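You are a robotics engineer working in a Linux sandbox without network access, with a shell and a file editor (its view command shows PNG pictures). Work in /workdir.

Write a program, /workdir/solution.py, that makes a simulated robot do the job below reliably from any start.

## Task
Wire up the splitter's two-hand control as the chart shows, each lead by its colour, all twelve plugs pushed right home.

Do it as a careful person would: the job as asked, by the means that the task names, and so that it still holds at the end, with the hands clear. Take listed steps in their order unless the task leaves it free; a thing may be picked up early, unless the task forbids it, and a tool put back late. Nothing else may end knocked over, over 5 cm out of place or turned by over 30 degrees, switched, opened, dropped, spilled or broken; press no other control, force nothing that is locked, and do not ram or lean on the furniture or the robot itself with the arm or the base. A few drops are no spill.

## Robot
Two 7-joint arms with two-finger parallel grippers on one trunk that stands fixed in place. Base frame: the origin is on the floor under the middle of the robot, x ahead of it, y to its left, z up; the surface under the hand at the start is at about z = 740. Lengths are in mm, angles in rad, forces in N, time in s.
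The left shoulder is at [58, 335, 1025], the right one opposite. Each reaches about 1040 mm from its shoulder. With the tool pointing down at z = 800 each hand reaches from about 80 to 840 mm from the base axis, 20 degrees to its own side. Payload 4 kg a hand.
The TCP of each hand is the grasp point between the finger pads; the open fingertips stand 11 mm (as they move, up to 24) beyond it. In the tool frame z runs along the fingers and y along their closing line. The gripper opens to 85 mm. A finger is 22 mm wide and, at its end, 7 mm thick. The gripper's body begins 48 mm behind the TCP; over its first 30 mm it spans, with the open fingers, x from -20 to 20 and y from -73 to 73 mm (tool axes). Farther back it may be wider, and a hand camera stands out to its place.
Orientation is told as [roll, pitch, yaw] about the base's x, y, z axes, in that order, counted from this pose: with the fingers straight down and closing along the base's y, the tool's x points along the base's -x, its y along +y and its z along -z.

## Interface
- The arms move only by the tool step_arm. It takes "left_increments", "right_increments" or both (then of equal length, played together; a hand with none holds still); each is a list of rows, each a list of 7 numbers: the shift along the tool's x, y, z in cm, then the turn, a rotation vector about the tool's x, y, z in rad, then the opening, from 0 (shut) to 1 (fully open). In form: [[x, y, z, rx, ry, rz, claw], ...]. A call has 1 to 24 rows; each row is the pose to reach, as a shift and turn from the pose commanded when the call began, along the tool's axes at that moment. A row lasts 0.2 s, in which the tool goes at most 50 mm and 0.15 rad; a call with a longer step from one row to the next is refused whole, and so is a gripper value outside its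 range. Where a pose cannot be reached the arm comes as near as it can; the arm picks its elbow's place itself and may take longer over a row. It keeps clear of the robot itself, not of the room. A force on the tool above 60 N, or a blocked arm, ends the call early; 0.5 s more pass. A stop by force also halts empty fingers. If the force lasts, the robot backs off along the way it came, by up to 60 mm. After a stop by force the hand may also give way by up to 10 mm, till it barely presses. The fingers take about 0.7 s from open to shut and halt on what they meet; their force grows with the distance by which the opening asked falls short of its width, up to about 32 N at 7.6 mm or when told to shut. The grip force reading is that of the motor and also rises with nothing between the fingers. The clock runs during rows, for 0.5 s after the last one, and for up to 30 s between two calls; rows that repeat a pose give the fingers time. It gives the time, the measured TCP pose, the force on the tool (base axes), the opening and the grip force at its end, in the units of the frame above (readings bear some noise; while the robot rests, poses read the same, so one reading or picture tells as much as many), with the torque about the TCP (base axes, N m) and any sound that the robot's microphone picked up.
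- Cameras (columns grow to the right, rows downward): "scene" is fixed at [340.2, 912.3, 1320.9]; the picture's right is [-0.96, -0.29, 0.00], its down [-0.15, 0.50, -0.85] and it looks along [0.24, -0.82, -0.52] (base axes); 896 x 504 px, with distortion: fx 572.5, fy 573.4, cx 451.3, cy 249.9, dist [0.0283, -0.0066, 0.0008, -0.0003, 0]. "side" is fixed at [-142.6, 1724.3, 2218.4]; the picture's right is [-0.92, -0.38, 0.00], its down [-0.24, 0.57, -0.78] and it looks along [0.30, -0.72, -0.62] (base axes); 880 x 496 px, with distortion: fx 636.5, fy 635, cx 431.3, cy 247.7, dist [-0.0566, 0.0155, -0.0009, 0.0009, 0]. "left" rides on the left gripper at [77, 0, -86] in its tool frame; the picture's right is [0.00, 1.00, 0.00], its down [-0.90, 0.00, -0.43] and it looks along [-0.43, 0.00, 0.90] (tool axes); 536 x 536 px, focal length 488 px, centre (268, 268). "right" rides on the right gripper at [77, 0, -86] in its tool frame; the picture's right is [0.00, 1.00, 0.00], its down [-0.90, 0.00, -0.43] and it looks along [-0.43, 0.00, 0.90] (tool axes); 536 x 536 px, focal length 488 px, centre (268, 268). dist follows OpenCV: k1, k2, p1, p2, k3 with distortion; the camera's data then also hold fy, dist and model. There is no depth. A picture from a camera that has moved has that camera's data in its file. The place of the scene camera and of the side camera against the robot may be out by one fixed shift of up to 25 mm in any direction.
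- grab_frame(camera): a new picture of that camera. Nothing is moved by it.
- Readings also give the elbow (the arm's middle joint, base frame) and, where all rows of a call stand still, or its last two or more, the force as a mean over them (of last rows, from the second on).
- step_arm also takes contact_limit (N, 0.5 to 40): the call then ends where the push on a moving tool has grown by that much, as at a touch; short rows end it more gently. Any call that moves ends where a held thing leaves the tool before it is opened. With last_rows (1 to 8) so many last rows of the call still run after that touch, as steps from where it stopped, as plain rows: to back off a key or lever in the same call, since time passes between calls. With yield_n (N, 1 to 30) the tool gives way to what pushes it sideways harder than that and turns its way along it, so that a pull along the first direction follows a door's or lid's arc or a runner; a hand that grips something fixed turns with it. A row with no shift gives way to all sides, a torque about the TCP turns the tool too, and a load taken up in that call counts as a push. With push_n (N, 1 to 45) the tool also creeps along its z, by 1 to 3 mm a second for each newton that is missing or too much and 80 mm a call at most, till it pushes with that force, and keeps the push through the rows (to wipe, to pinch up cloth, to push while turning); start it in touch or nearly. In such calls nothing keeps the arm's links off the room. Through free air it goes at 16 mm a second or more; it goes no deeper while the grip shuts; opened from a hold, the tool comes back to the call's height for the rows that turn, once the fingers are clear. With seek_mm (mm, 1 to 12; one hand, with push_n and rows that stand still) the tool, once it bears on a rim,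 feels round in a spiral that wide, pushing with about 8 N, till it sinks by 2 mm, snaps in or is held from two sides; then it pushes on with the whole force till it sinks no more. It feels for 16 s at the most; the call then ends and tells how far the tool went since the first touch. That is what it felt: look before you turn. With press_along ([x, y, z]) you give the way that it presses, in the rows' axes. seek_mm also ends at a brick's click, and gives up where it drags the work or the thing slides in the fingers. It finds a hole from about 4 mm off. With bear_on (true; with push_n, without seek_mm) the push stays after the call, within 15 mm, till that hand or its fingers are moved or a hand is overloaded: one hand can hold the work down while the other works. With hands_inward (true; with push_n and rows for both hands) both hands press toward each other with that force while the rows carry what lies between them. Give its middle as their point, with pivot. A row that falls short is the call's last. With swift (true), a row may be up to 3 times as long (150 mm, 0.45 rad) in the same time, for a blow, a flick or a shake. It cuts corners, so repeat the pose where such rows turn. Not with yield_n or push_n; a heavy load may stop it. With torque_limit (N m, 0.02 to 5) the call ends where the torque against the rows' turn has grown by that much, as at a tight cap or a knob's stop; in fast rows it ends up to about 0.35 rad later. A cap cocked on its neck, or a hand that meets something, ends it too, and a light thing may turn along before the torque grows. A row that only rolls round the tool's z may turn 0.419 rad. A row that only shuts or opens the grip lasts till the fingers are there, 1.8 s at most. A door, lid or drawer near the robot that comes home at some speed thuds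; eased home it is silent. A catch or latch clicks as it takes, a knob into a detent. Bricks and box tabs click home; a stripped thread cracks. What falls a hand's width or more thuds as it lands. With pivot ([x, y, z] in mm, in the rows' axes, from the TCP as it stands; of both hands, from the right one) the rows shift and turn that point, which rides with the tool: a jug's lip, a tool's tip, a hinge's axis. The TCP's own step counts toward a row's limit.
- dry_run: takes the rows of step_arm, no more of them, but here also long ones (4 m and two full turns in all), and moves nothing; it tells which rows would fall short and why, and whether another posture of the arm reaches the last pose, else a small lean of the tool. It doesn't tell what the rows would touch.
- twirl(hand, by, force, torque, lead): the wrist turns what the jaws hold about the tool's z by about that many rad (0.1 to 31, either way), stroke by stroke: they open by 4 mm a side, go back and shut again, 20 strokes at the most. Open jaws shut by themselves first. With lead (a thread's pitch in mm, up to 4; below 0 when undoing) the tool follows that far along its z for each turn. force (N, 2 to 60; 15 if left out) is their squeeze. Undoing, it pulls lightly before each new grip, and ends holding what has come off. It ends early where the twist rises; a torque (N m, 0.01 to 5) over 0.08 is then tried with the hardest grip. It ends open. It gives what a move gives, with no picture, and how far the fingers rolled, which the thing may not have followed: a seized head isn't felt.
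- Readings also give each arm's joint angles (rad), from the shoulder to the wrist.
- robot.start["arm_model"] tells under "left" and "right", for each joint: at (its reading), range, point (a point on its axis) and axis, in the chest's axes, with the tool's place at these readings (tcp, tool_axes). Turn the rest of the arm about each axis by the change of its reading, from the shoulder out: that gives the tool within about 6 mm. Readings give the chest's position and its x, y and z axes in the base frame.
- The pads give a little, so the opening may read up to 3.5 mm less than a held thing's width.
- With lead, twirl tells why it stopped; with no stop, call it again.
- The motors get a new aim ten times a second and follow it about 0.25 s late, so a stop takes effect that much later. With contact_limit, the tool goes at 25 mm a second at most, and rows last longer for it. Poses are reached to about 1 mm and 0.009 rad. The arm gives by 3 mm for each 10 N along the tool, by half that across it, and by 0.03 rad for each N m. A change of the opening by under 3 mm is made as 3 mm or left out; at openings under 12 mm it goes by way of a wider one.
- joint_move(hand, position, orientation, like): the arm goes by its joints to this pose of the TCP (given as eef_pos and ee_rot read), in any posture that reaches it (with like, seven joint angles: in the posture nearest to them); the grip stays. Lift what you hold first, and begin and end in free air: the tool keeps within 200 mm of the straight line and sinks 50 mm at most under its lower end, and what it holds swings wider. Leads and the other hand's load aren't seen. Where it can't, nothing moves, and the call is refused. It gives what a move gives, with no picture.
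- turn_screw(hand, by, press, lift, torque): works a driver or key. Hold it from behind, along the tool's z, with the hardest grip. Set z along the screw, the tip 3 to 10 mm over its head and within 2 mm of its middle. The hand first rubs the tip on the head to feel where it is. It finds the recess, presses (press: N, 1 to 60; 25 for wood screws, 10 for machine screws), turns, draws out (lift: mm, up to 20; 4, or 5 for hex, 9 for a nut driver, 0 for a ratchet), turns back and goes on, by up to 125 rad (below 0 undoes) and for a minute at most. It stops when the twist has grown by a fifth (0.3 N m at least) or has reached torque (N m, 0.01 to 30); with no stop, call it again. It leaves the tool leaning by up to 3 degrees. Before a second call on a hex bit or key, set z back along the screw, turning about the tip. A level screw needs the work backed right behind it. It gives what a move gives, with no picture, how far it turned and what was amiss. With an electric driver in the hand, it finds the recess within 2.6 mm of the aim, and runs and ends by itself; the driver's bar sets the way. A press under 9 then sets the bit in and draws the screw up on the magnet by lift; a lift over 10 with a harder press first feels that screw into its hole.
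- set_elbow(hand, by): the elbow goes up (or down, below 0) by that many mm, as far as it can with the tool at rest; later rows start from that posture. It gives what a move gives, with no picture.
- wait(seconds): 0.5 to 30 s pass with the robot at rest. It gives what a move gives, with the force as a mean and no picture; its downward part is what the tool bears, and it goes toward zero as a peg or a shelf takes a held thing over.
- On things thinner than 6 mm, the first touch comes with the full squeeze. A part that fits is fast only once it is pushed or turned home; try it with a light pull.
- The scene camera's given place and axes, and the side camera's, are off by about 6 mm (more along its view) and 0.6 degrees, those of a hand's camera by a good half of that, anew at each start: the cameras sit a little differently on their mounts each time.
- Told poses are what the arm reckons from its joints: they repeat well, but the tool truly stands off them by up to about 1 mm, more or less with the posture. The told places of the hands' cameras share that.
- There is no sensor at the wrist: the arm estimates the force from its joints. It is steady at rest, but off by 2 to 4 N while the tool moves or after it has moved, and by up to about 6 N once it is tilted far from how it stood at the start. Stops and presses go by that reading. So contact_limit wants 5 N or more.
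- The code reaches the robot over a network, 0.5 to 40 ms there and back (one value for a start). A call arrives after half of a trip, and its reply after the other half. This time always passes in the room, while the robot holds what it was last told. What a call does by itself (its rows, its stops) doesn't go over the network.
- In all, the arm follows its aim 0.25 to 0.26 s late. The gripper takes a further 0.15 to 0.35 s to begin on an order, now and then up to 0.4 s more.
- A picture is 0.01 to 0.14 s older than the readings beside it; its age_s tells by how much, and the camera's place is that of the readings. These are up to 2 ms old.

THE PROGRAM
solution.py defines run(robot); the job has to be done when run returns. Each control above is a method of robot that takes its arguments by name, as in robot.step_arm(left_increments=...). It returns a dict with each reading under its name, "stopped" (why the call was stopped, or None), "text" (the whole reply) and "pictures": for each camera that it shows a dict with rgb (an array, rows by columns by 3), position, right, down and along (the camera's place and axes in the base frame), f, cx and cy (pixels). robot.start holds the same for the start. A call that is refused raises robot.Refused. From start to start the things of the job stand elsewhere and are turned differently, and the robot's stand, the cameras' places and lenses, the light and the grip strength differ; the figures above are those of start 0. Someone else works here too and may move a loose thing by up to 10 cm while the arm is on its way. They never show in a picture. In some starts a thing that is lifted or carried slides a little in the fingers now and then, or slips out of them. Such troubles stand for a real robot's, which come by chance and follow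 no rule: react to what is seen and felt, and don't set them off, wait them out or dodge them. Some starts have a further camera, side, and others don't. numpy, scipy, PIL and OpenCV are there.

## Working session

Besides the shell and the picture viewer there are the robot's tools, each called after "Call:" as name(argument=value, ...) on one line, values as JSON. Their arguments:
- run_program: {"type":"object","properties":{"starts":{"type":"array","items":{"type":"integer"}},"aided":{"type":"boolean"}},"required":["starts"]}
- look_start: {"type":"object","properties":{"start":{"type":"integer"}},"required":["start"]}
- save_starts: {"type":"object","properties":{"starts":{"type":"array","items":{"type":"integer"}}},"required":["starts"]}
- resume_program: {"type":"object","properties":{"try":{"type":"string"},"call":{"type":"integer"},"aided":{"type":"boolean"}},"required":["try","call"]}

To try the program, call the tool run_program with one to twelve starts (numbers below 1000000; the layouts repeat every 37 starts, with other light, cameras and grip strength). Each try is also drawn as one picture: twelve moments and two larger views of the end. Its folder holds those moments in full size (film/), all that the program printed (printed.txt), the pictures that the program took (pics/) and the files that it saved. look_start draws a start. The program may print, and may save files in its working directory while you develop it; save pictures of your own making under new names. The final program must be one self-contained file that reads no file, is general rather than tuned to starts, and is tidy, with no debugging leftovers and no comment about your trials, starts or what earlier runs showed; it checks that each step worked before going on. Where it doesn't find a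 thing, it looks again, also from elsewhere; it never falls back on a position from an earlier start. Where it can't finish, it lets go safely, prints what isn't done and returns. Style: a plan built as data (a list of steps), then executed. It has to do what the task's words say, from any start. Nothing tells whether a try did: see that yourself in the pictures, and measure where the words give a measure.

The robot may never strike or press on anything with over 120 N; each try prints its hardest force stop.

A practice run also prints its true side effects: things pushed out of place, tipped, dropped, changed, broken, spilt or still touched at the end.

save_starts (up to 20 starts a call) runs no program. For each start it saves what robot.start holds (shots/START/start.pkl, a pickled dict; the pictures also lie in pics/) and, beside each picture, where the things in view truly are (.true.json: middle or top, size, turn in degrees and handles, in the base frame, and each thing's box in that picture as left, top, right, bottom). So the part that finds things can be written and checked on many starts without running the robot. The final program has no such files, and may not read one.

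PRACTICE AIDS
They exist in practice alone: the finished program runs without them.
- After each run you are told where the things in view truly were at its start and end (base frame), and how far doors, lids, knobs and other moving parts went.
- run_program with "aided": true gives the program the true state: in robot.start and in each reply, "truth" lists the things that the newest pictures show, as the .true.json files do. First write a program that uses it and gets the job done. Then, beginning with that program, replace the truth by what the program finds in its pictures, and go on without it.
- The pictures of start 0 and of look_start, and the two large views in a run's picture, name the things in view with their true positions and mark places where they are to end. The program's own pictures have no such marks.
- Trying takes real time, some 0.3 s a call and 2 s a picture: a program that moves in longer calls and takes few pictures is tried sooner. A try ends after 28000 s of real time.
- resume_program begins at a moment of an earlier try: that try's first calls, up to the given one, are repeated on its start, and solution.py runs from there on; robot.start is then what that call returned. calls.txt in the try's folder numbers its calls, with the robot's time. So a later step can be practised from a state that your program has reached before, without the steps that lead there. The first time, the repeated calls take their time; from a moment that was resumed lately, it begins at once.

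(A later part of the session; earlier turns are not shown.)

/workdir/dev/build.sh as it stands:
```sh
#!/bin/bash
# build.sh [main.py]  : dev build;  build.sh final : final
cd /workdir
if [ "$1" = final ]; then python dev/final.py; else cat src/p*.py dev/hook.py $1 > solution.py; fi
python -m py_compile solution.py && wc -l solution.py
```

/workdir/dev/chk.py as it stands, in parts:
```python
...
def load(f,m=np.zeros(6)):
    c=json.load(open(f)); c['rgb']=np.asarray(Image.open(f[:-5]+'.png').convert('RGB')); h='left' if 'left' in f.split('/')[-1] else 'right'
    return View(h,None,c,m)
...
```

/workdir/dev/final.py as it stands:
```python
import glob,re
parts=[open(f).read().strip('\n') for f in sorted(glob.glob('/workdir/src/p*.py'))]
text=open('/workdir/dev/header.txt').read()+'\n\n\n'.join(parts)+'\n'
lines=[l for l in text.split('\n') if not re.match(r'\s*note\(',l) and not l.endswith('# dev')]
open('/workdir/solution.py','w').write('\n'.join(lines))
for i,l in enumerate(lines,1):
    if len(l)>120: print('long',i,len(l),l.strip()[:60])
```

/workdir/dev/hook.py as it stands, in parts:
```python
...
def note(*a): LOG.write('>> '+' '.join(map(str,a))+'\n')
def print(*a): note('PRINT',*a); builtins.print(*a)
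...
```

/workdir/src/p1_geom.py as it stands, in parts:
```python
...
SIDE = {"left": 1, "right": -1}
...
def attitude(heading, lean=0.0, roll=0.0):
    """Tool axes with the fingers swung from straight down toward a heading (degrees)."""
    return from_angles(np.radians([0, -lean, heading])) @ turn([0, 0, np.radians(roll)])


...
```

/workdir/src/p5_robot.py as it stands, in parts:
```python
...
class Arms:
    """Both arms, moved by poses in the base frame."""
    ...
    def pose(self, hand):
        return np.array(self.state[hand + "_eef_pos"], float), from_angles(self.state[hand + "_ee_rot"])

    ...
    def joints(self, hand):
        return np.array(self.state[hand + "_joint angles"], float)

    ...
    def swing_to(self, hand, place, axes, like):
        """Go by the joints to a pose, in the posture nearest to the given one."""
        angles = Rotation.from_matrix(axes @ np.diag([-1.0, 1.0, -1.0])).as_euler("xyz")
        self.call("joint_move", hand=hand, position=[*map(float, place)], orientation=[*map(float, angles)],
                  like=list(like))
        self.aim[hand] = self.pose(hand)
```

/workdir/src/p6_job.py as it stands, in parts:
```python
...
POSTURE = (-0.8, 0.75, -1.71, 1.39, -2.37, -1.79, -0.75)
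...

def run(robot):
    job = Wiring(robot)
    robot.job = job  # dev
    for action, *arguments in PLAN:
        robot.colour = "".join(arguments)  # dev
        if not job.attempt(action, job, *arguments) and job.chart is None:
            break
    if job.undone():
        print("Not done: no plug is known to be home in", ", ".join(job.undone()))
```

Call:
run_program(starts=[2062,2997,2998,3001,3004,3007,3010,3012,3013,3016,3019,3022])

```text
start 2062: the program ran to its end; ended at 1215 s after 704 calls; force stops 1, the hardest at 60 N; side effects: none; picture: runs/038_start2062/film.png
truly, at the start (base frame, mm): green lead middle [576.0, 448.0, 743.0]; green plug middle [449.0, 464.0, 747.0], turned -90.0 degrees; green plug middle [449.0, 430.0, 747.0], turned -90.0 degrees; yellow lead middle [669.0, -401.0, 743.0]; yellow plug middle [561.0, -333.0, 747.0], turned -114.0 degrees; yellow plug middle [547.0, -364.0, 747.0], turned -114.0 degrees; white lead middle [514.0, 361.0, 743.0]; white plug middle [392.0, 390.0, 747.0], turned -103.0 degrees; white plug middle [385.0, 357.0, 747.0], turned -103.0 degrees; red lead middle [506.0, -225.0, 743.0]; red plug middle [387.0, -179.0, 747.0], turned -101.0 degrees; red plug middle [380.0, -213.0, 747.0], turned -107.0 degrees; orange lead middle [622.0, 576.0, 743.0]; orange plug middle [499.0, 606.0, 747.0], turned -96.0 degrees; orange plug middle [495.0, 572.0, 747.0], turned -96.0 degrees; blue lead middle [599.0, -208.0, 745.0]
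truly, at the end (base frame, mm): green lead middle [555.0, 190.0, 811.0]; green plug middle [649.0, 205.0, 812.0], turned -1.0 degrees; green plug middle [532.0, 139.0, 796.0], turned -74.0 degrees; yellow lead middle [638.0, 270.0, 805.0]; yellow plug middle [532.0, 295.0, 796.0], turned -106.0 degrees; yellow plug middle [649.0, 163.0, 812.0], turned 1.0 degrees; white lead middle [574.0, 46.0, 815.0]; white plug middle [532.0, -17.0, 796.0], turned -24.0 degrees; white plug middle [650.0, 121.0, 812.0], turned -39.0 degrees; red lead middle [642.0, 191.0, 817.0]; red plug middle [532.0, 217.0, 796.0], turned -157.0 degrees; red plug middle [649.0, 79.0, 812.0], turned -11.0 degrees; orange lead middle [638.0, -67.0, 817.0]; orange plug middle [649.0, 37.0, 812.0], turned -178.0 degrees; orange plug middle [532.0, -95.0, 796.0], turned -22.0 degrees; blue lead middle [606.0, -6.0, 802.0]
plug_in: stopped in row 5 (left hand): the force on the tool passed its limit at 60 N (the readings are from after the stop); the commanded pose is now the measured one.

start 2997: the program ran to its end; ended at 1077 s after 595 calls; force stops 0; side effects: none; picture: runs/038_start2997/film.png
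truly, at the start (base frame, mm): green lead middle [605.0, 405.0, 743.0]; green plug middle [479.0, 420.0, 747.0], turned -89.0 degrees; green plug middle [479.0, 386.0, 747.0], turned -89.0 degrees; yellow lead middle [621.0, -466.0, 743.0]; yellow plug middle [514.0, -397.0, 747.0], turned -116.0 degrees; yellow plug middle [499.0, -427.0, 747.0], turned -116.0 degrees; white lead middle [740.0, 292.0, 743.0]; white plug middle [630.0, 337.0, 747.0], turned -123.0 degrees; white plug middle [612.0, 308.0, 747.0], turned -123.0 degrees; red lead middle [602.0, -226.0, 743.0]; red plug middle [476.0, -212.0, 747.0], turned -89.0 degrees; red plug middle [476.0, -246.0, 747.0], turned -89.0 degrees; orange lead middle [725.0, 529.0, 743.0]; orange plug middle [604.0, 487.0, 747.0], turned -64.0 degrees; orange plug middle [620.0, 457.0, 747.0], turned -64.0 degrees; blue lead middle [706.0, -290.0, 743.0]
truly, at the end (base frame, mm): green lead middle [604.0, 138.0, 811.0]; green plug middle [699.0, 155.0, 812.0], turned -2.0 degrees; green plug middle [582.0, 89.0, 796.0], turned -84.0 degrees; yellow lead middle [618.0, 181.0, 829.0]; yellow plug middle [699.0, 113.0, 812.0], turned -104.0 degrees; yellow plug middle [582.0, 245.0, 796.0], turned -178.0 degrees; white lead middle [633.0, -19.0, 819.0]; white plug middle [699.0, 70.0, 812.0], turned 138.0 degrees; white plug middle [582.0, -67.0, 796.0], turned 95.0 degrees; red lead middle [692.0, 141.0, 817.0]; red plug middle [582.0, 167.0, 796.0], turned -156.0 degrees; red plug middle [699.0, 29.0, 812.0], turned -10.0 degrees; orange lead middle [614.0, -80.0, 831.0]; orange plug middle [582.0, -145.0, 796.0], turned -1.0 degrees; orange plug middle [699.0, -13.0, 812.0], turned -86.0 degrees; blue lead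 middle [661.0, -63.0, 803.0]

start 2998: the program ran to its end; ended at 1076 s after 603 calls; force stops 0; side effects: none; picture: runs/038_start2998/film.png
truly, at the start (base frame, mm): green lead middle [578.0, 296.0, 743.0]; green plug middle [453.0, 317.0, 747.0], turned -92.0 degrees; green plug middle [451.0, 284.0, 747.0], turned -92.0 degrees; yellow lead middle [506.0, -473.0, 743.0]; yellow plug middle [381.0, -449.0, 747.0], turned -93.0 degrees; yellow plug middle [379.0, -483.0, 747.0], turned -93.0 degrees; white lead middle [625.0, 203.0, 745.0]; white plug middle [542.0, 231.0, 747.0], turned -99.0 degrees; white plug middle [536.0, 197.0, 747.0], turned -99.0 degrees; red lead middle [626.0, -330.0, 743.0]; red plug middle [502.0, -302.0, 747.0], turned -95.0 degrees; red plug middle [499.0, -336.0, 747.0], turned -95.0 degrees; orange lead middle [537.0, 426.0, 743.0]; orange plug middle [413.0, 399.0, 747.0], turned -71.0 degrees; orange plug middle [424.0, 367.0, 747.0], turned -71.0 degrees; blue lead middle [512.0, -360.0, 743.0]
truly, at the end (base frame, mm): green lead middle [609.0, 67.0, 810.0]; green plug middle [532.0, -11.0, 796.0], turned -163.0 degrees; green plug middle [649.0, 55.0, 812.0], turned -22.0 degrees; yellow lead middle [636.0, 115.0, 813.0]; yellow plug middle [532.0, 145.0, 796.0], turned -155.0 degrees; yellow plug middle [649.0, 13.0, 812.0], turned 8.0 degrees; white lead middle [640.0, -131.0, 821.0]; white plug middle [649.0, -29.0, 812.0], turned -68.0 degrees; white plug middle [532.0, -167.0, 796.0], turned -130.0 degrees; red lead middle [644.0, 40.0, 823.0]; red plug middle [532.0, 67.0, 796.0], turned -160.0 degrees; red plug middle [649.0, -70.0, 812.0], turned -17.0 degrees; orange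 lead middle [641.0, -215.0, 818.0]; orange plug middle [649.0, -113.0, 812.0], turned -164.0 degrees; orange plug middle [532.0, -245.0, 796.0], turned -21.0 degrees; blue lead middle [621.0, -164.0, 806.0]

start 3001: the program ran to its end; ended at 1112 s after 629 calls; force stops 0; side effects: none; picture: runs/038_start3001/film.png
truly, at the start (base frame, mm): green lead middle [634.0, 352.0, 743.0]; green plug middle [507.0, 366.0, 747.0], turned -89.0 degrees; green plug middle [508.0, 332.0, 747.0], turned -89.0 degrees; yellow lead middle [605.0, -484.0, 743.0]; yellow plug middle [483.0, -449.0, 747.0], turned -99.0 degrees; yellow plug middle [478.0, -482.0, 747.0], turned -99.0 degrees; white lead middle [516.0, 273.0, 748.0]; white plug middle [454.0, 192.0, 747.0], turned -71.0 degrees; white plug middle [465.0, 160.0, 747.0], turned -71.0 degrees; red lead middle [559.0, -314.0, 744.0]; red plug middle [455.0, -237.0, 747.0], turned -121.0 degrees; red plug middle [442.0, -267.0, 747.0], turned -116.0 degrees; orange lead middle [560.0, 409.0, 743.0]; orange plug middle [436.0, 437.0, 747.0], turned -95.0 degrees; orange plug middle [433.0, 403.0, 747.0], turned -95.0 degrees; blue lead middle [567.0, -375.0, 744.0]
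truly, at the end (base frame, mm): green lead middle [605.0, 91.0, 811.0]; green plug middle [699.0, 105.0, 812.0], turned -2.0 degrees; green plug middle [582.0, 39.0, 796.0], turned -78.0 degrees; yellow lead middle [684.0, 163.0, 805.0]; yellow plug middle [582.0, 195.0, 796.0], turned -158.0 degrees; yellow plug middle [699.0, 63.0, 812.0], turned 12.0 degrees; white lead middle [701.0, -85.0, 815.0]; white plug middle [699.0, 21.0, 812.0], turned -132.0 degrees; white plug middle [582.0, -117.0, 796.0], turned 117.0 degrees; red lead middle [698.0, 88.0, 818.0]; red plug middle [582.0, 117.0, 796.0], turned -114.0 degrees; red plug middle [699.0, -21.0, 812.0], turned -20.0 degrees; orange lead middle [687.0, -167.0, 815.0]; orange plug middle [699.0, -63.0, 812.0], turned 179.0 degrees; orange plug middle [582.0, -195.0, 796.0], turned -23.0 degrees; blue lead middle [660.0, -122.0, 806.0]
plug_in: stopped in row 10 (right hand): the held thing left the tool; the commanded pose is now the measured one.

start 3004: the program ran to its end; ended at 1584 s after 872 calls; force stops 0; side effects: none; picture: runs/038_start3004/film.png
truly, at the start (base frame, mm): green lead middle [684.0, 520.0, 743.0]; green plug middle [561.0, 466.0, 747.0], turned -59.0 degrees; green plug middle [605.0, 423.0, 747.0], turned -53.0 degrees; yellow lead middle [704.0, -293.0, 743.0]; yellow plug middle [578.0, -316.0, 747.0], turned -72.0 degrees; yellow plug middle [589.0, -348.0, 747.0], turned -72.0 degrees; white lead middle [560.0, 367.0, 743.0]; white plug middle [435.0, 391.0, 747.0], turned -93.0 degrees; white plug middle [433.0, 357.0, 747.0], turned -93.0 degrees; red lead middle [623.0, -173.0, 743.0]; red plug middle [494.0, -165.0, 747.0], turned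 -81.0 degrees; red plug middle [499.0, -198.0, 747.0], turned -81.0 degrees; orange lead middle [587.0, 513.0, 744.0]; orange plug middle [463.0, 546.0, 747.0], turned -95.0 degrees; orange plug middle [459.0, 511.0, 747.0], turned -99.0 degrees; blue lead middle [607.0, -267.0, 743.0]
truly, at the end (base frame, mm): green lead middle [605.0, 192.0, 811.0]; green plug middle [699.0, 205.0, 812.0], turned -1.0 degrees; green plug middle [582.0, 139.0, 796.0], turned -84.0 degrees; yellow lead middle [689.0, 277.0, 802.0]; yellow plug middle [582.0, 295.0, 796.0], turned -63.0 degrees; yellow plug middle [699.0, 163.0, 813.0], turned -20.0 degrees; white lead middle [624.0, 57.0, 818.0]; white plug middle [582.0, -17.0, 796.0], turned -2.0 degrees; white plug middle [699.0, 120.0, 812.0], turned -87.0 degrees; red lead middle [697.0, 187.0, 822.0]; red plug middle [582.0, 217.0, 796.0], turned -160.0 degrees; red plug middle [699.0, 79.0, 812.0], turned -23.0 degrees; orange lead middle [676.0, -57.0, 812.0]; orange plug middle [582.0, -95.0, 796.0], turned -150.0 degrees; orange plug middle [699.0, 37.0, 812.0], turned -25.0 degrees; blue lead middle [618.0, 48.0, 824.0]
plug_in: its plug did not go into MOTOR.
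plug_in: stopped in row 10 (right hand): the arm was blocked; the commanded pose is now the measured one.
let_hang: stopped in row 4 (right hand): the held thing left the tool; the commanded pose is now the measured one.
take_hanging: stopped in row 12 (left hand): the held thing left the tool; the commanded pose is now the measured one.
take_hanging: stopped in row 24 (left hand): the held thing left the tool; the commanded pose is now the measured one.
pick_up: something is in the way of the fingers.
pick_up: something is in the way of the fingers.
pick_up: something is in the way of the fingers.
pick_up: something is in the way of the fingers.
pick_up: something is in the way of the fingers.

start 3007: the program ran to its end; ended at 1102 s after 619 calls; force stops 0; side effects: none; picture: runs/038_start3007/film.png
truly, at the start (base frame, mm): green lead middle [674.0, 272.0, 743.0]; green plug middle [546.0, 278.0, 747.0], turned -85.0 degrees; green plug middle [549.0, 245.0, 747.0], turned -85.0 degrees; yellow lead middle [620.0, -500.0, 743.0]; yellow plug middle [500.0, -544.0, 747.0], turned -63.0 degrees; yellow plug middle [515.0, -574.0, 747.0], turned -63.0 degrees; white lead middle [515.0, 170.0, 743.0]; white plug middle [389.0, 158.0, 747.0], turned -79.0 degrees; white plug middle [396.0, 124.0, 747.0], turned -79.0 degrees; red lead middle [645.0, -370.0, 743.0]; red plug middle [517.0, -377.0, 747.0], turned -75.0 degrees; red plug middle [526.0, -410.0, 747.0], turned -75.0 degrees; orange lead middle [686.0, 390.0, 743.0]; orange plug middle [562.0, 362.0, 747.0], turned -70.0 degrees; orange plug middle [573.0, 330.0, 747.0], turned -70.0 degrees; blue lead middle [515.0, -427.0, 745.0]
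truly, at the end (base frame, mm): green lead middle [608.0, 12.0, 802.0]; green plug middle [532.0, -61.0, 796.0], turned -165.0 degrees; green plug middle [649.0, 5.0, 812.0], turned -24.0 degrees; yellow lead middle [632.0, 63.0, 806.0]; yellow plug middle [532.0, 95.0, 796.0], turned -156.0 degrees; yellow plug middle [649.0, -37.0, 812.0], turned 11.0 degrees; white lead middle [647.0, -187.0, 822.0]; white plug middle [649.0, -79.0, 812.0], turned -145.0 degrees; white plug middle [532.0, -217.0, 796.0], turned -42.0 degrees; red lead middle [565.0, -52.0, 831.0]; red plug middle [649.0, -121.0, 812.0], turned -105.0 degrees; red plug middle [532.0, 17.0, 796.0], turned 172.0 degrees; orange lead middle [636.0, -263.0, 805.0]; orange plug middle [649.0, -163.0, 812.0], turned -166.0 degrees; orange plug middle [532.0, -295.0, 796.0], turned -23.0 degrees; blue lead middle [561.0, -206.0, 808.0]

start 3010: the program ran to its end; ended at 1050 s after 590 calls; force stops 0; side effects: none; picture: runs/038_start3010/film.png
truly, at the start (base frame, mm): green lead middle [630.0, 335.0, 744.0]; green plug middle [499.0, 346.0, 748.0], turned -88.0 degrees; green plug middle [510.0, 299.0, 747.0], turned -82.0 degrees; yellow lead middle [648.0, -456.0, 743.0]; yellow plug middle [523.0, -456.0, 747.0], turned -82.0 degrees; yellow plug middle [525.0, -499.0, 747.0], turned -78.0 degrees; white lead middle [697.0, 253.0, 743.0]; white plug middle [573.0, 250.0, 747.0], turned -81.0 degrees; white plug middle [572.0, 214.0, 747.0], turned -76.0 degrees; red lead middle [514.0, -351.0, 743.0]; red plug middle [396.0, -302.0, 747.0], turned -105.0 degrees; red plug middle [388.0, -335.0, 747.0], turned -105.0 degrees; orange lead middle [530.0, 354.0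, 743.0]; orange plug middle [406.0, 324.0, 747.0], turned -71.0 degrees; orange plug middle [419.0, 292.0, 747.0], turned -74.0 degrees; blue lead middle [534.0, -504.0, 743.0]
truly, at the end (base frame, mm): green lead middle [551.0, 37.0, 817.0]; green plug middle [649.0, 55.0, 812.0], turned 0.0 degrees; green plug middle [532.0, -11.0, 796.0], turned -86.0 degrees; yellow lead middle [590.0, 90.0, 807.0]; yellow plug middle [649.0, 13.0, 812.0], turned -90.0 degrees; yellow plug middle [532.0, 145.0, 796.0], turned -137.0 degrees; white lead middle [644.0, -140.0, 821.0]; white plug middle [649.0, -29.0, 812.0], turned -164.0 degrees; white plug middle [532.0, -167.0, 796.0], turned -23.0 degrees; red lead middle [569.0, -15.0, 819.0]; red plug middle [649.0, -71.0, 812.0], turned -100.0 degrees; red plug middle [532.0, 67.0, 796.0], turned -179.0 degrees; orange lead middle [564.0, -182.0, 830.0]; orange plug middle [532.0, -245.0, 796.0], turned -2.0 degrees; orange plug middle [649.0, -113.0, 812.0], turned -83.0 degrees; blue lead middle [608.0, -164.0, 813.0]

start 3012: the program ran to its end; ended at 1111 s after 626 calls; force stops 0; side effects: none; picture: runs/038_start3012/film.png
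truly, at the start (base frame, mm): green lead middle [738.0, 308.0, 743.0]; green plug middle [613.0, 332.0, 747.0], turned -93.0 degrees; green plug middle [611.0, 298.0, 747.0], turned -93.0 degrees; yellow lead middle [617.0, -587.0, 743.0]; yellow plug middle [521.0, -502.0, 747.0], turned -124.0 degrees; yellow plug middle [502.0, -531.0, 747.0], turned -124.0 degrees; white lead middle [736.0, 202.0, 743.0]; white plug middle [618.0, 241.0, 747.0], turned -107.0 degrees; white plug middle [608.0, 208.0, 747.0], turned -107.0 degrees; red lead middle [458.0, -334.0, 745.0]; red plug middle [458.0, -224.0, 747.0], turned -62.0 degrees; red plug middle [355.0, -312.0, 714.0], turned -42.0 degrees; orange lead middle [658.0, 403.0, 743.0]; orange plug middle [535.0, 434.0, 747.0], turned -97.0 degrees; orange plug middle [531.0, 401.0, 747.0], turned -97.0 degrees; blue lead middle [578.0, -378.0, 743.0]
truly, at the end (base frame, mm): green lead middle [659.0, 64.0, 805.0]; green plug middle [582.0, -11.0, 796.0], turned -163.0 degrees; green plug middle [699.0, 55.0, 812.0], turned -21.0 degrees; yellow lead middle [615.0, 80.0, 829.0]; yellow plug middle [699.0, 13.0, 812.0], turned -98.0 degrees; yellow plug middle [582.0, 145.0, 796.0], turned -177.0 degrees; white lead middle [696.0, -137.0, 821.0]; white plug middle [699.0, -30.0, 812.0], turned -167.0 degrees; white plug middle [582.0, -167.0, 796.0], turned -20.0 degrees; red lead middle [684.0, -13.0, 835.0]; red plug middle [699.0, -71.0, 812.0], turned -47.0 degrees; red plug middle [582.0, 67.0, 796.0], turned -6.0 degrees; orange lead middle [614.0, -182.0, 830.0]; orange plug middle [582.0, -245.0, 796.0], turned 0.0 degrees; orange plug middle [699.0, -113.0, 812.0], turned -86.0 degrees; blue lead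 middle [658.0, -162.0, 812.0]
let_hang: stopped in row 9 (right hand): the held thing left the tool; the commanded pose is now the measured one.

start 3013: the program ran to its end; ended at 1139 s after 644 calls; force stops 0; side effects: none; picture: runs/038_start3013/film.png
truly, at the start (base frame, mm): green lead middle [599.0, 293.0, 743.0]; green plug middle [474.0, 316.0, 747.0], turned -93.0 degrees; green plug middle [472.0, 282.0, 747.0], turned -93.0 degrees; yellow lead middle [650.0, -465.0, 745.0]; yellow plug middle [525.0, -479.0, 747.0], turned 94.0 degrees; yellow plug middle [535.0, -515.0, 748.0], turned 118.0 degrees; white lead middle [702.0, 213.0, 743.0]; white plug middle [589.0, 258.0, 747.0], turned -116.0 degrees; white plug middle [574.0, 228.0, 747.0], turned -116.0 degrees; red lead middle [659.0, -299.0, 745.0]; red plug middle [530.0, -297.0, 747.0], turned -65.0 degrees; red plug middle [545.0, -327.0, 747.0], turned -65.0 degrees; orange lead middle [674.0, 401.0, 743.0]; orange plug middle [548.0, 419.0, 747.0], turned -91.0 degrees; orange plug middle [547.0, 385.0, 747.0], turned -91.0 degrees; blue lead middle [575.0, -375.0, 743.0]
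truly, at the end (base frame, mm): green lead middle [604.0, 39.0, 811.0]; green plug middle [699.0, 55.0, 812.0], turned -2.0 degrees; green plug middle [582.0, -11.0, 796.0], turned -76.0 degrees; yellow lead middle [626.0, 85.0, 810.0]; yellow plug middle [582.0, 145.0, 796.0], turned 17.0 degrees; yellow plug middle [699.0, 13.0, 812.0], turned 90.0 degrees; white lead middle [598.0, -81.0, 807.0]; white plug middle [582.0, -167.0, 796.0], turned 110.0 degrees; white plug middle [699.0, -30.0, 812.0], turned -139.0 degrees; red lead middle [636.0, 20.0, 814.0]; red plug middle [582.0, 67.0, 796.0], turned 62.0 degrees; red plug middle [699.0, -71.0, 812.0], turned 53.0 degrees; orange lead middle [614.0, -182.0, 830.0]; orange plug middle [582.0, -245.0, 796.0], turned 1.0 degrees; orange plug middle [699.0, -113.0, 812.0], turned -87.0 degrees; blue lead middle [600.0, -135.0, 822.0]

start 3016: the program ran to its end; ended at 1091 s after 605 calls; force stops 0; side effects: none; picture: runs/038_start3016/film.png
truly, at the start (base frame, mm): green lead middle [713.0, 402.0, 743.0]; green plug middle [585.0, 412.0, 747.0], turned -86.0 degrees; green plug middle [587.0, 378.0, 747.0], turned -86.0 degrees; yellow lead middle [578.0, -368.0, 743.0]; yellow plug middle [451.0, -356.0, 747.0], turned -88.0 degrees; yellow plug middle [452.0, -390.0, 747.0], turned -88.0 degrees; white lead middle [566.0, 327.0, 743.0]; white plug middle [448.0, 285.0, 747.0], turned -66.0 degrees; white plug middle [462.0, 254.0, 747.0], turned -66.0 degrees; red lead middle [491.0, -181.0, 744.0]; red plug middle [433.0, -108.0, 747.0], turned -55.0 degrees; red plug middle [453.0, -136.0, 747.0], turned -55.0 degrees; orange lead middle [602.0, 433.0, 743.0]; orange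 plug middle [482.0, 445.0, 747.0], turned -102.0 degrees; orange plug middle [474.0, 412.0, 747.0], turned -102.0 degrees; blue lead middle [674.0, -295.0, 743.0]
truly, at the end (base frame, mm): green lead middle [606.0, 142.0, 811.0]; green plug middle [699.0, 155.0, 812.0], turned 1.0 degrees; green plug middle [582.0, 89.0, 796.0], turned -72.0 degrees; yellow lead middle [688.0, 213.0, 805.0]; yellow plug middle [582.0, 245.0, 796.0], turned -141.0 degrees; yellow plug middle [699.0, 113.0, 812.0], turned -16.0 degrees; white lead middle [696.0, -33.0, 822.0]; white plug middle [699.0, 70.0, 812.0], turned -133.0 degrees; white plug middle [582.0, -67.0, 796.0], turned -64.0 degrees; red lead middle [636.0, 43.0, 814.0]; red plug middle [582.0, 167.0, 796.0], turned -3.0 degrees; red plug middle [699.0, 29.0, 812.0], turned -88.0 degrees; orange lead middle [695.0, -100.0, 815.0]; orange plug middle [699.0, -13.0, 812.0], turned -121.0 degrees; orange plug middle [582.0, -145.0, 796.0], turned -32.0 degrees; blue lead middle [610.0, -48.0, 812.0]

start 3019: the program ran to its end; ended at 0 s after 1 calls; force stops 0; side effects: none; picture: runs/038_start3019/film.png
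truly, at the start (base frame, mm): green lead middle [649.0, 363.0, 743.0]; green plug middle [529.0, 404.0, 747.0], turned -101.0 degrees; green plug middle [522.0, 371.0, 747.0], turned -101.0 degrees; yellow lead middle [526.0, -433.0, 743.0]; yellow plug middle [414.0, -373.0, 747.0], turned -110.0 degrees; yellow plug middle [402.0, -405.0, 747.0], turned -110.0 degrees; white lead middle [559.0, 290.0, 754.0]; white plug middle [454.0, 334.0, 747.0], turned -128.0 degrees; white plug middle [433.0, 307.0, 747.0], turned -128.0 degrees; red lead middle [456.0, -210.0, 747.0]; red plug middle [413.0, -98.0, 747.0], turned -102.0 degrees; red plug middle [406.0, -131.0, 747.0], turned -102.0 degrees; orange lead middle [573.0, 568.0, 743.0]; orange plug middle [455.0, 519.0, 747.0], turned -60.0 degrees; orange plug middle [472.0, 490.0, 747.0], turned -60.0 degrees; blue lead middle [530.0, -228.0, 743.0]
truly, at the end (base frame, mm): green lead middle [649.0, 363.0, 743.0]; green plug middle [529.0, 404.0, 747.0], turned -101.0 degrees; green plug middle [522.0, 371.0, 747.0], turned -101.0 degrees; yellow lead middle [526.0, -433.0, 743.0]; yellow plug middle [414.0, -373.0, 747.0], turned -110.0 degrees; yellow plug middle [402.0, -405.0, 747.0], turned -110.0 degrees; white lead middle [559.0, 290.0, 754.0]; white plug middle [454.0, 334.0, 747.0], turned -128.0 degrees; white plug middle [433.0, 307.0, 747.0], turned -128.0 degrees; red lead middle [456.0, -210.0, 747.0]; red plug middle [413.0, -98.0, 747.0], turned -102.0 degrees; red plug middle [406.0, -131.0, 747.0], turned -102.0 degrees; orange lead middle [573.0, 568.0, 743.0]; orange plug middle [455.0, 519.0, 747.0], turned -60.0 degrees; orange plug middle [472.0, 490.0, 747.0], turned -60.0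 degrees; blue lead middle [530.0, -228.0, 743.0]
park: joint_move was refused: it found no way there; nothing moved.
Not done: no plug is known to be home in LEFT HAND, STOP, VALVE, MOTOR, RAM LIMIT, RIGHT HAND, A, B, C, D, E, F

start 3022: the program ran to its end; ended at 1049 s after 598 calls; force stops 0; side effects: none; picture: runs/038_start3022/film.png
truly, at the start (base frame, mm): green lead middle [629.0, 380.0, 743.0]; green plug middle [503.0, 366.0, 747.0], turned -76.0 degrees; green plug middle [511.0, 333.0, 747.0], turned -76.0 degrees; yellow lead middle [555.0, -505.0, 743.0]; yellow plug middle [451.0, -430.0, 747.0], turned -118.0 degrees; yellow plug middle [435.0, -460.0, 747.0], turned -118.0 degrees; white lead middle [494.0, 254.0, 744.0]; white plug middle [376.0, 232.0, 747.0], turned -87.0 degrees; white plug middle [378.0, 198.0, 747.0], turned -87.0 degrees; red lead middle [554.0, -323.0, 743.0]; red plug middle [447.0, -254.0, 747.0], turned -115.0 degrees; red plug middle [433.0, -285.0, 747.0], turned -115.0 degrees; orange lead middle [694.0, 481.0, 743.0]; orange plug middle [569.0, 459.0, 747.0], turned -72.0 degrees; orange plug middle [579.0, 427.0, 747.0], turned -72.0 degrees; blue lead middle [686.0, -402.0, 744.0]
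truly, at the end (base frame, mm): green lead middle [554.0, 88.0, 811.0]; green plug middle [649.0, 105.0, 812.0], turned -2.0 degrees; green plug middle [532.0, 39.0, 796.0], turned -88.0 degrees; yellow lead middle [635.0, 163.0, 806.0]; yellow plug middle [532.0, 195.0, 796.0], turned -159.0 degrees; yellow plug middle [649.0, 63.0, 812.0], turned 7.0 degrees; white lead middle [640.0, -69.0, 825.0]; white plug middle [532.0, -117.0, 796.0], turned 130.0 degrees; white plug middle [650.0, 20.0, 812.0], turned -46.0 degrees; red lead middle [639.0, 92.0, 817.0]; red plug middle [532.0, 117.0, 796.0], turned -155.0 degrees; red plug middle [649.0, -21.0, 812.0], turned 10.0 degrees; orange lead middle [637.0, -162.0, 805.0]; orange plug middle [649.0, -63.0, 812.0], turned -161.0 degrees; orange plug middle [532.0, -195.0, 796.0], turned -22.0 degrees; blue lead middle [560.0, -88.0, 811.0]
```

```bash
cd /workdir; python dev/chk.py $(ls -d runs/038_* | grep -v 3019); ls runs/038_start3019 runs/038_start3019/pics
```

```text
038_start2062  F end 0.75(2.0) close 0.00(2.0); MOTOR end 1.50(1.8) close 0.25(1.3); | 704 1215.3 s joint_move
038_start2997  F end 0.75(2.0) close 1.00(1.9); MOTOR end 0.00(1.8) close 0.00(1.8); | 595 1077.0 s joint_move
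038_start2998  F end 0.75(1.9) close 0.50(1.9); MOTOR end 1.00(1.7) close 0.50(1.8); | 603 1076.5 s joint_move
038_start3001  F end 1.00(2.0) close 2.00(2.0); MOTOR end 1.25(1.8) close 1.50(1.9); | 629 1112.0 s joint_move
038_start3004  F end 0.50(1.9) close 1.00(2.1); MOTOR end 0.75(1.6) close -0.50(1.3); | 872 1584.0 s joint_move
038_start3007  F end -0.25(1.9) close 0.75(1.6); MOTOR end 0.75(1.8) close 0.50(1.8); | 619 1102.3 s joint_move
038_start3010  F end 0.50(2.0) close -0.50(1.9); MOTOR end -0.25(1.8) close 0.25(1.8); | 590 1049.5 s joint_move
038_start3012  F end 0.50(2.0) close 0.75(2.0); MOTOR end 0.25(1.8) close 0.00(1.8); | 626 1111.2 s joint_move
038_start3013  F end 1.00(1.9) close 0.25(2.0); MOTOR end 0.50(1.5) close 0.00(1.5); | 644 1138.8 s joint_move
038_start3016  F end 1.00(1.9) close 0.00(1.9); MOTOR end 1.00(1.8) close 1.00(1.8); | 605 1090.5 s joint_move
038_start3022  F end 1.25(1.9) close -0.25(2.0); MOTOR end 1.00(1.7) close 1.00(1.8); | 598 1049.4 s joint_move
runs/038_start3019:
film
film.png
pics
printed.txt
solution.py

runs/038_start3019/pics:
000_left.json
000_left.png
000_right.json
000_right.png
000_scene.json
000_scene.png
000_side.json
000_side.png
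```

View /workdir/view/t.png

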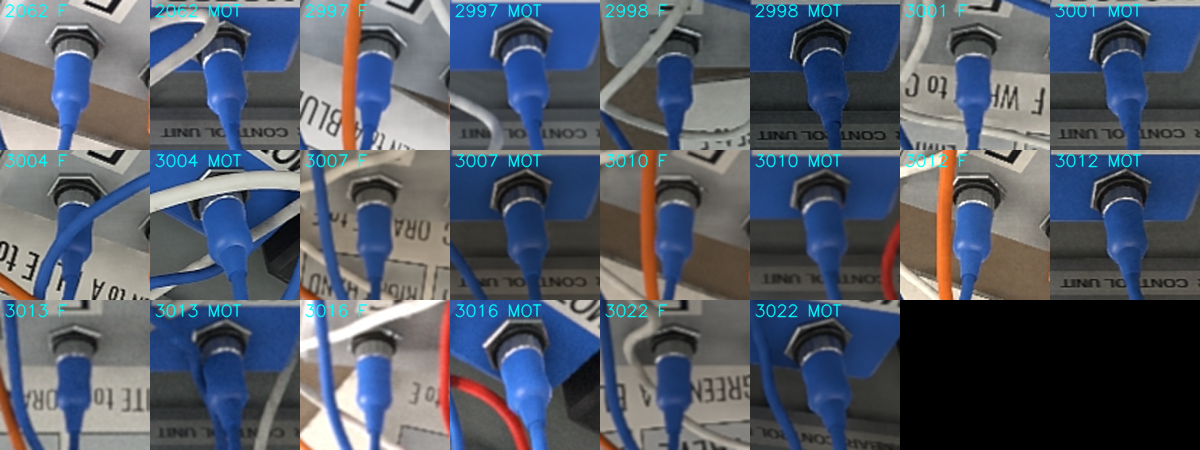

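Call:
save_starts(starts=[3019])

```text
shots/3019: start.pkl, pics/000_scene.true.json, pics/000_right.true.json, pics/000_left.true.json, pics/000_side.true.json
```

```bash
cd /workdir; python - <<'E'
import pickle,glob,numpy as np
np.set_printoptions(linewidth=220,suppress=True,precision=2)
for s in [22,1021,1058,3019]+list(range(0,37)):
    d=pickle.load(open(f'shots/{s}/start.pkl','rb'))
    print(s,*[f"{np.round(d[h+'_eef_pos']).astype(int).tolist()} {np.round(d[h+'_ee_rot'],1).tolist()} {np.round(d[h+'_joint angles'],1).tolist()}".replace(', ',',') for h in('left','right')])
print([j['range'] for j in d['arm_model']['left']['joints']] if 'joints' in d['arm_model']['left'] else d['arm_model']['left'])
E
grep -l "REFUSED" runs/*/log.txt | head -20; grep -h "REFUSED" runs/*/log.txt | cut -c1-200 | head -20
```

```text
22 [507,313,1056] [0.0,0.0,0.0] [-0.7,0.7,-1.4,1.4,0.6,1.6,2.5] [520,-156,1036] [0.0,0.0,0.0] [-0.0,0.5,-0.6,1.3,0.3,1.4,2.5]
1021 [471,270,1045] [-0.0,0.0,-0.0] [2.4,-0.8,1.4,1.6,0.8,1.7,2.2] [455,-64,1022] [0.0,-0.0,-0.0] [0.4,0.4,-0.4,1.4,0.2,1.3,2.4]
1058 [537,426,1005] [0.0,0.0,0.0] [0.2,0.5,0.7,1.4,-0.3,1.3,-2.6] [374,-41,1109] [0.0,0.0,0.0] [0.8,0.3,0.0,1.3,-0.0,1.5,2.4]
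3019 [453,299,1107] [0.0,0.0,-0.0] [-0.7,0.4,-1.3,1.4,0.4,1.6,2.6] [521,-155,1005] [0.0,-0.0,0.0] [-0.0,0.6,-0.6,1.4,0.3,1.3,2.5]
0 [486,243,1077] [0.0,0.0,-0.0] [-0.3,0.4,-0.8,1.4,0.3,1.5,2.7] [432,-157,1078] [0.0,0.0,0.0] [-0.1,0.3,-0.7,1.5,0.2,1.4,2.5]
1 [489,236,1010] [0.0,0.0,0.0] [-0.2,0.4,-0.6,1.5,0.2,1.3,2.7] [498,-217,1051] [0.0,-0.0,-0.0] [-0.4,0.6,-1.1,1.4,0.5,1.5,2.5]
2 [504,203,1009] [0.0,0.0,0.0] [-0.3,0.6,-0.9,1.5,0.4,1.4,2.5] [492,-232,1067] [0.0,-0.0,0.0] [-0.5,0.6,-1.2,1.4,0.5,1.5,2.5]
3 [528,283,1023] [-0.0,0.0,0.0] [-0.3,0.5,-0.6,1.4,0.3,1.3,2.8] [424,-177,1095] [0.0,-0.0,0.0] [-0.3,0.3,-1.0,1.5,0.3,1.5,2.5]
4 [509,192,1042] [-0.0,-0.0,0.0] [-0.2,0.5,-0.8,1.4,0.3,1.4,2.6] [522,-151,1014] [0.0,0.0,-0.0] [-0.0,0.6,-0.7,1.3,0.3,1.4,2.5]
5 [479,257,1081] [0.0,0.0,0.0] [-0.4,0.4,-0.9,1.4,0.3,1.5,2.7] [455,-64,1109] [0.0,0.0,0.0] [0.4,0.4,-0.2,1.1,0.1,1.6,2.5]
6 [435,326,1064] [-0.0,0.0,0.0] [-0.9,0.6,-1.5,1.6,0.6,1.5,2.5] [451,-90,1051] [0.0,-0.0,0.0] [0.3,0.4,-0.4,1.4,0.1,1.4,2.5]
7 [543,364,1022] [0.0,-0.0,-0.0] [0.5,0.6,1.0,1.4,-0.5,1.4,-2.6] [457,-53,1016] [0.0,-0.0,-0.0] [0.5,0.5,-0.2,1.4,0.1,1.3,2.4]
8 [468,276,1062] [0.0,0.0,0.0] [-0.5,0.4,-1.0,1.5,0.3,1.4,2.7] [525,-141,1017] [0.0,0.0,0.0] [-0.0,0.6,-0.7,1.3,0.4,1.4,2.5]
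9 [427,171,1062] [0.0,0.0,0.0] [0.0,0.3,-0.5,1.5,0.1,1.4,2.6] [434,-151,1048] [0.0,0.0,0.0] [-0.1,0.3,-0.7,1.5,0.2,1.4,2.5]
10 [451,88,1092] [0.0,0.0,0.0] [0.3,0.4,-0.4,1.3,0.1,1.5,2.5] [487,-243,1012] [0.0,-0.0,0.0] [-0.5,0.6,-1.1,1.5,0.5,1.4,2.5]
11 [475,329,1016] [0.0,0.0,0.0] [0.5,0.3,0.7,1.6,-0.2,1.3,-2.9] [374,-46,1039] [0.0,0.0,0.0] [0.6,0.3,-0.2,1.5,0.0,1.3,2.4]
12 [456,296,1078] [-0.0,-0.0,0.0] [-0.7,0.5,-1.3,1.5,0.4,1.5,2.6] [507,-195,1029] [0.0,-0.0,0.0] [-0.2,0.5,-0.9,1.4,0.4,1.4,2.5]
13 [436,144,1075] [0.0,0.0,0.0] [0.1,0.3,-0.5,1.4,0.2,1.4,2.5] [433,-154,1107] [0.0,0.0,0.0] [0.0,0.3,-0.6,1.4,0.2,1.5,2.6]
14 [470,274,1068] [0.0,-0.0,-0.0] [-0.6,0.4,-1.0,1.5,0.4,1.5,2.7] [435,-150,1068] [0.0,0.0,0.0] [-0.1,0.3,-0.7,1.5,0.2,1.4,2.5]
15 [427,172,1099] [-0.0,-0.0,0.0] [-0.0,0.3,-0.6,1.4,0.1,1.5,2.6] [439,-137,1076] [0.0,0.0,0.0] [-0.0,0.3,-0.7,1.4,0.2,1.5,2.5]
16 [499,215,1009] [0.0,0.0,0.0] [-0.3,0.5,-0.9,1.5,0.4,1.3,2.5] [406,-217,1089] [0.0,-0.0,0.0] [-0.4,0.2,-0.9,1.6,0.2,1.4,2.6]
17 [484,248,1061] [-0.0,-0.0,0.0] [-0.1,0.3,-0.4,1.4,0.1,1.4,2.8] [428,-169,1106] [0.0,0.0,0.0] [-0.2,0.3,-0.9,1.4,0.2,1.5,2.5]
18 [497,221,1052] [0.0,0.0,0.0] [-0.3,0.5,-0.8,1.4,0.3,1.4,2.6] [510,-190,1021] [0.0,-0.0,0.0] [-0.2,0.6,-0.9,1.4,0.4,1.4,2.5]
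19 [504,373,1029] [0.0,0.0,0.0] [0.6,0.5,1.2,1.5,-0.5,1.4,-2.6] [535,-93,1011] [-0.0,-0.0,-0.0] [0.2,0.6,-0.6,1.2,0.3,1.4,2.4]
20 [511,186,1009] [0.0,-0.0,0.0] [-0.1,0.5,-0.6,1.4,0.3,1.3,2.6] [502,-210,1057] [0.0,0.0,0.0] [-0.3,0.5,-1.0,1.4,0.4,1.5,2.5]
21 [475,265,1043] [0.0,0.0,0.0] [-0.4,0.4,-0.8,1.5,0.3,1.4,2.7] [519,-160,1018] [0.0,0.0,0.0] [-0.1,0.6,-0.7,1.3,0.4,1.4,2.5]
22 [507,313,1056] [0.0,0.0,0.0] [-0.7,0.7,-1.4,1.4,0.6,1.6,2.5] [520,-156,1036] [0.0,0.0,0.0] [-0.0,0.5,-0.6,1.3,0.3,1.4,2.5]
23 [500,212,1046] [0.0,0.0,0.0] [-0.2,0.5,-0.7,1.4,0.3,1.4,2.6] [426,-172,1104] [0.0,0.0,0.0] [-0.2,0.3,-0.9,1.4,0.2,1.5,2.5]
24 [516,268,1045] [0.0,0.0,0.0] [-0.6,0.7,-1.3,1.4,0.7,1.6,2.4] [434,-151,1109] [0.0,0.0,-0.0] [0.0,0.3,-0.6,1.4,0.2,1.5,2.5]
25 [404,218,1105] [0.0,0.0,-0.0] [0.0,0.1,-0.3,1.5,0.0,1.5,2.8] [431,-160,1093] [0.0,0.0,0.0] [-0.1,0.3,-0.8,1.4,0.2,1.5,2.5]
26 [412,204,1098] [0.0,0.0,0.0] [-0.6,0.5,-1.4,1.5,0.5,1.6,2.3] [496,-224,1044] [0.0,-0.0,-0.0] [-0.4,0.6,-1.1,1.4,0.5,1.5,2.5]
27 [499,446,1092] [0.0,0.0,0.0] [0.3,0.4,1.0,1.3,-0.3,1.6,-2.6] [452,-88,1094] [0.0,0.0,-0.0] [0.3,0.4,-0.4,1.3,0.1,1.5,2.5]
28 [470,274,1048] [0.0,-0.0,0.0] [2.4,-0.8,1.5,1.6,0.8,1.6,2.2] [454,-70,1047] [-0.0,-0.0,-0.0] [0.3,0.4,-0.4,1.3,0.2,1.4,2.4]
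29 [514,180,1032] [0.0,-0.0,0.0] [-0.1,0.5,-0.8,1.4,0.4,1.4,2.5] [514,-176,1015] [0.0,0.0,0.0] [-0.1,0.6,-0.8,1.4,0.4,1.4,2.5]
30 [475,265,1062] [0.0,0.0,0.0] [-0.1,0.3,-0.4,1.5,0.1,1.4,2.9] [507,-196,1022] [0.0,0.0,0.0] [-0.3,0.5,-0.9,1.4,0.4,1.4,2.5]
31 [413,203,1090] [0.0,-0.0,-0.0] [0.1,0.2,-0.3,1.5,0.1,1.4,2.7] [501,-210,1005] [0.0,0.0,0.0] [-0.3,0.6,-1.0,1.5,0.5,1.3,2.5]
32 [408,212,1100] [0.0,0.0,0.0] [-0.6,0.5,-1.5,1.5,0.5,1.6,2.3] [498,-218,1026] [0.0,-0.0,-0.0] [-0.4,0.6,-1.1,1.5,0.5,1.4,2.4]
33 [559,345,1002] [0.0,-0.0,0.0] [0.6,0.6,1.1,1.4,-0.6,1.4,-2.6] [433,-153,1083] [0.0,0.0,0.0] [-0.1,0.3,-0.7,1.4,0.2,1.5,2.5]
34 [493,226,1056] [0.0,0.0,0.0] [-0.0,0.4,-0.4,1.4,0.1,1.4,2.8] [423,-180,1076] [0.0,0.0,0.0] [-0.2,0.3,-0.8,1.5,0.2,1.4,2.5]
35 [492,389,1063] [0.0,0.0,0.0] [0.6,0.4,1.1,1.5,-0.4,1.5,-2.6] [532,-111,1016] [0.0,0.0,0.0] [0.1,0.6,-0.6,1.2,0.3,1.4,2.5]
36 [461,288,1101] [0.0,-0.0,0.0] [2.4,-0.8,1.3,1.5,0.8,1.8,2.2] [527,-136,1033] [0.0,0.0,0.0] [0.1,0.6,-0.6,1.2,0.3,1.4,2.5]
{'at': [2.36649, -0.79657, 1.29975, 1.46625, 0.79657, 1.83609, 2.23071], 'range': [[-3.05433, 3.05433], [-2.19911, 2.19911], [-3.05433, 3.05433], [0.03491, 2.53073], [-3.05433, 3.05433], [-2.04204, 2.04204], [-3.05433, 3.05433]], 'point': [[60.0, 330.0, -128.4], [63.8, 326.2, 0.0], [175.7, 426.9, 147.1], [278.8, 530.3, 298.6], [397.7, 369.6, 357.9], [460.2, 288.7, 385.8], [460.4, 288.6, 218.3]], 'axis': [[0.0, 0.0, -1.0], [0.6998, -0.7144, 0.0], [0.5107, 0.5003, 0.6992], [0.6686, 0.2802, -0.6888], [0.5909, -0.7626, 0.2633], [0.7903, 0.6128, 0.0013], [0.0018, -0.0002, -1.0]], 'slides': [False, False, False, False, False, False, False], 'tcp': [460.6, 288.5, 76.3], 'tool_axes': [[-1.0, 0.0003, -0.0018], [0.0003, 1.0, -0.0002], [0.0018, -0.0002, -1.0]]}
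runs/032_start35/log.txt
#1266 recover/swing_to REFUSED it found no way there; nothing moved
#1296 recover/swing_to REFUSED it found no way there; nothing moved
```

View /workdir/runs/038_start3019/pics/000_side.png

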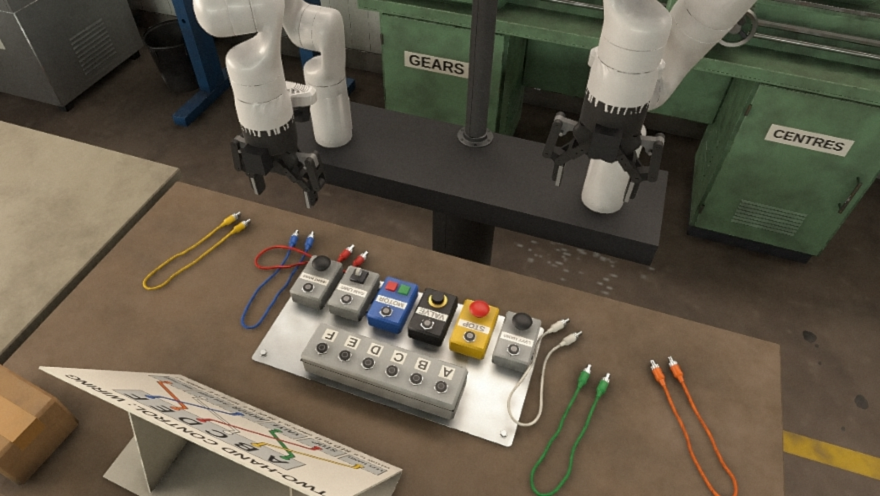

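```bash
cd /workdir; python - <<'E'
import pickle,glob,numpy as np
P=[]
for f in sorted(glob.glob('shots/*/start.pkl')):
    d=pickle.load(open(f,'rb'))
    P.append((int(f.split('/')[1]),[(np.round(d[h+'_eef_pos'],1).tolist(),np.round(d[h+'_joint angles'],3).tolist()) for h in('left','right')]))
open('dev/m_park.py','w').write('STARTS='+repr(P)+'''
def run(robot):
    A=Arms(robot)
    def tryto(h,p,R,like):
        try: A.swing_to(h,p,R,like); return True
        except Trouble as t: return False
    def back(h,p,q):
        if tryto(h,p,attitude(0),q): return True
        for v in ([620,330*SIDE[h],1200],[560,430*SIDE[h],1050]):
            if tryto(h,v,attitude(0),q) and tryto(h,p,attitude(0),q): return True
        return False
    def test(tag,h,p,q):
        s=SIDE[h]; home=[470,330*s,1100]; t0=A.state['time']
        if tryto(h,home,attitude(0),POSTURE): note(tag,h,'direct',round(A.state['time']-t0),A.joints(h).round(1)); return
        r=[]
        for v in ([470,330*s,1100],[470,330*s,1050],[560,330*s,1100],[560,330*s,1200],[620,330*s,1050],[470,430*s,1100],[470,330*s,1220],[400,330*s,1100]):
            ok=tryto(h,v,attitude(0),POSTURE); r.append(int(ok))
            if ok and not back(h,p,q): r.append('lost'); break
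        note(tag,h,'REFUSED',r); builtins.print(tag,h,'refused',r)
    own=[(A.pose(h)[0],A.joints(h)) for h in SIDE]
    for h,(p,q) in zip(SIDE,own): test('own',h,p,q); tryto(h,[470,330*SIDE[h],1100],attitude(0),POSTURE)
    k=int(round(own[0][0][0]))
    part={453:0,486:1,489:2,504:3}[k]
    for n,both in STARTS[part::4]:
        for h,(p,q) in zip(SIDE,both):
            if back(h,p,q) and np.abs(A.joints(h)-q).max()<0.3: test(n,h,p,q)
            else: note(n,h,'unreached',A.joints(h).round(1),q)
            tryto(h,[470,330*SIDE[h],1100],attitude(0),POSTURE)
''')
print(len(P))
E
dev/build.sh dev/m_park.py
```

```text
121
1372 solution.py
```

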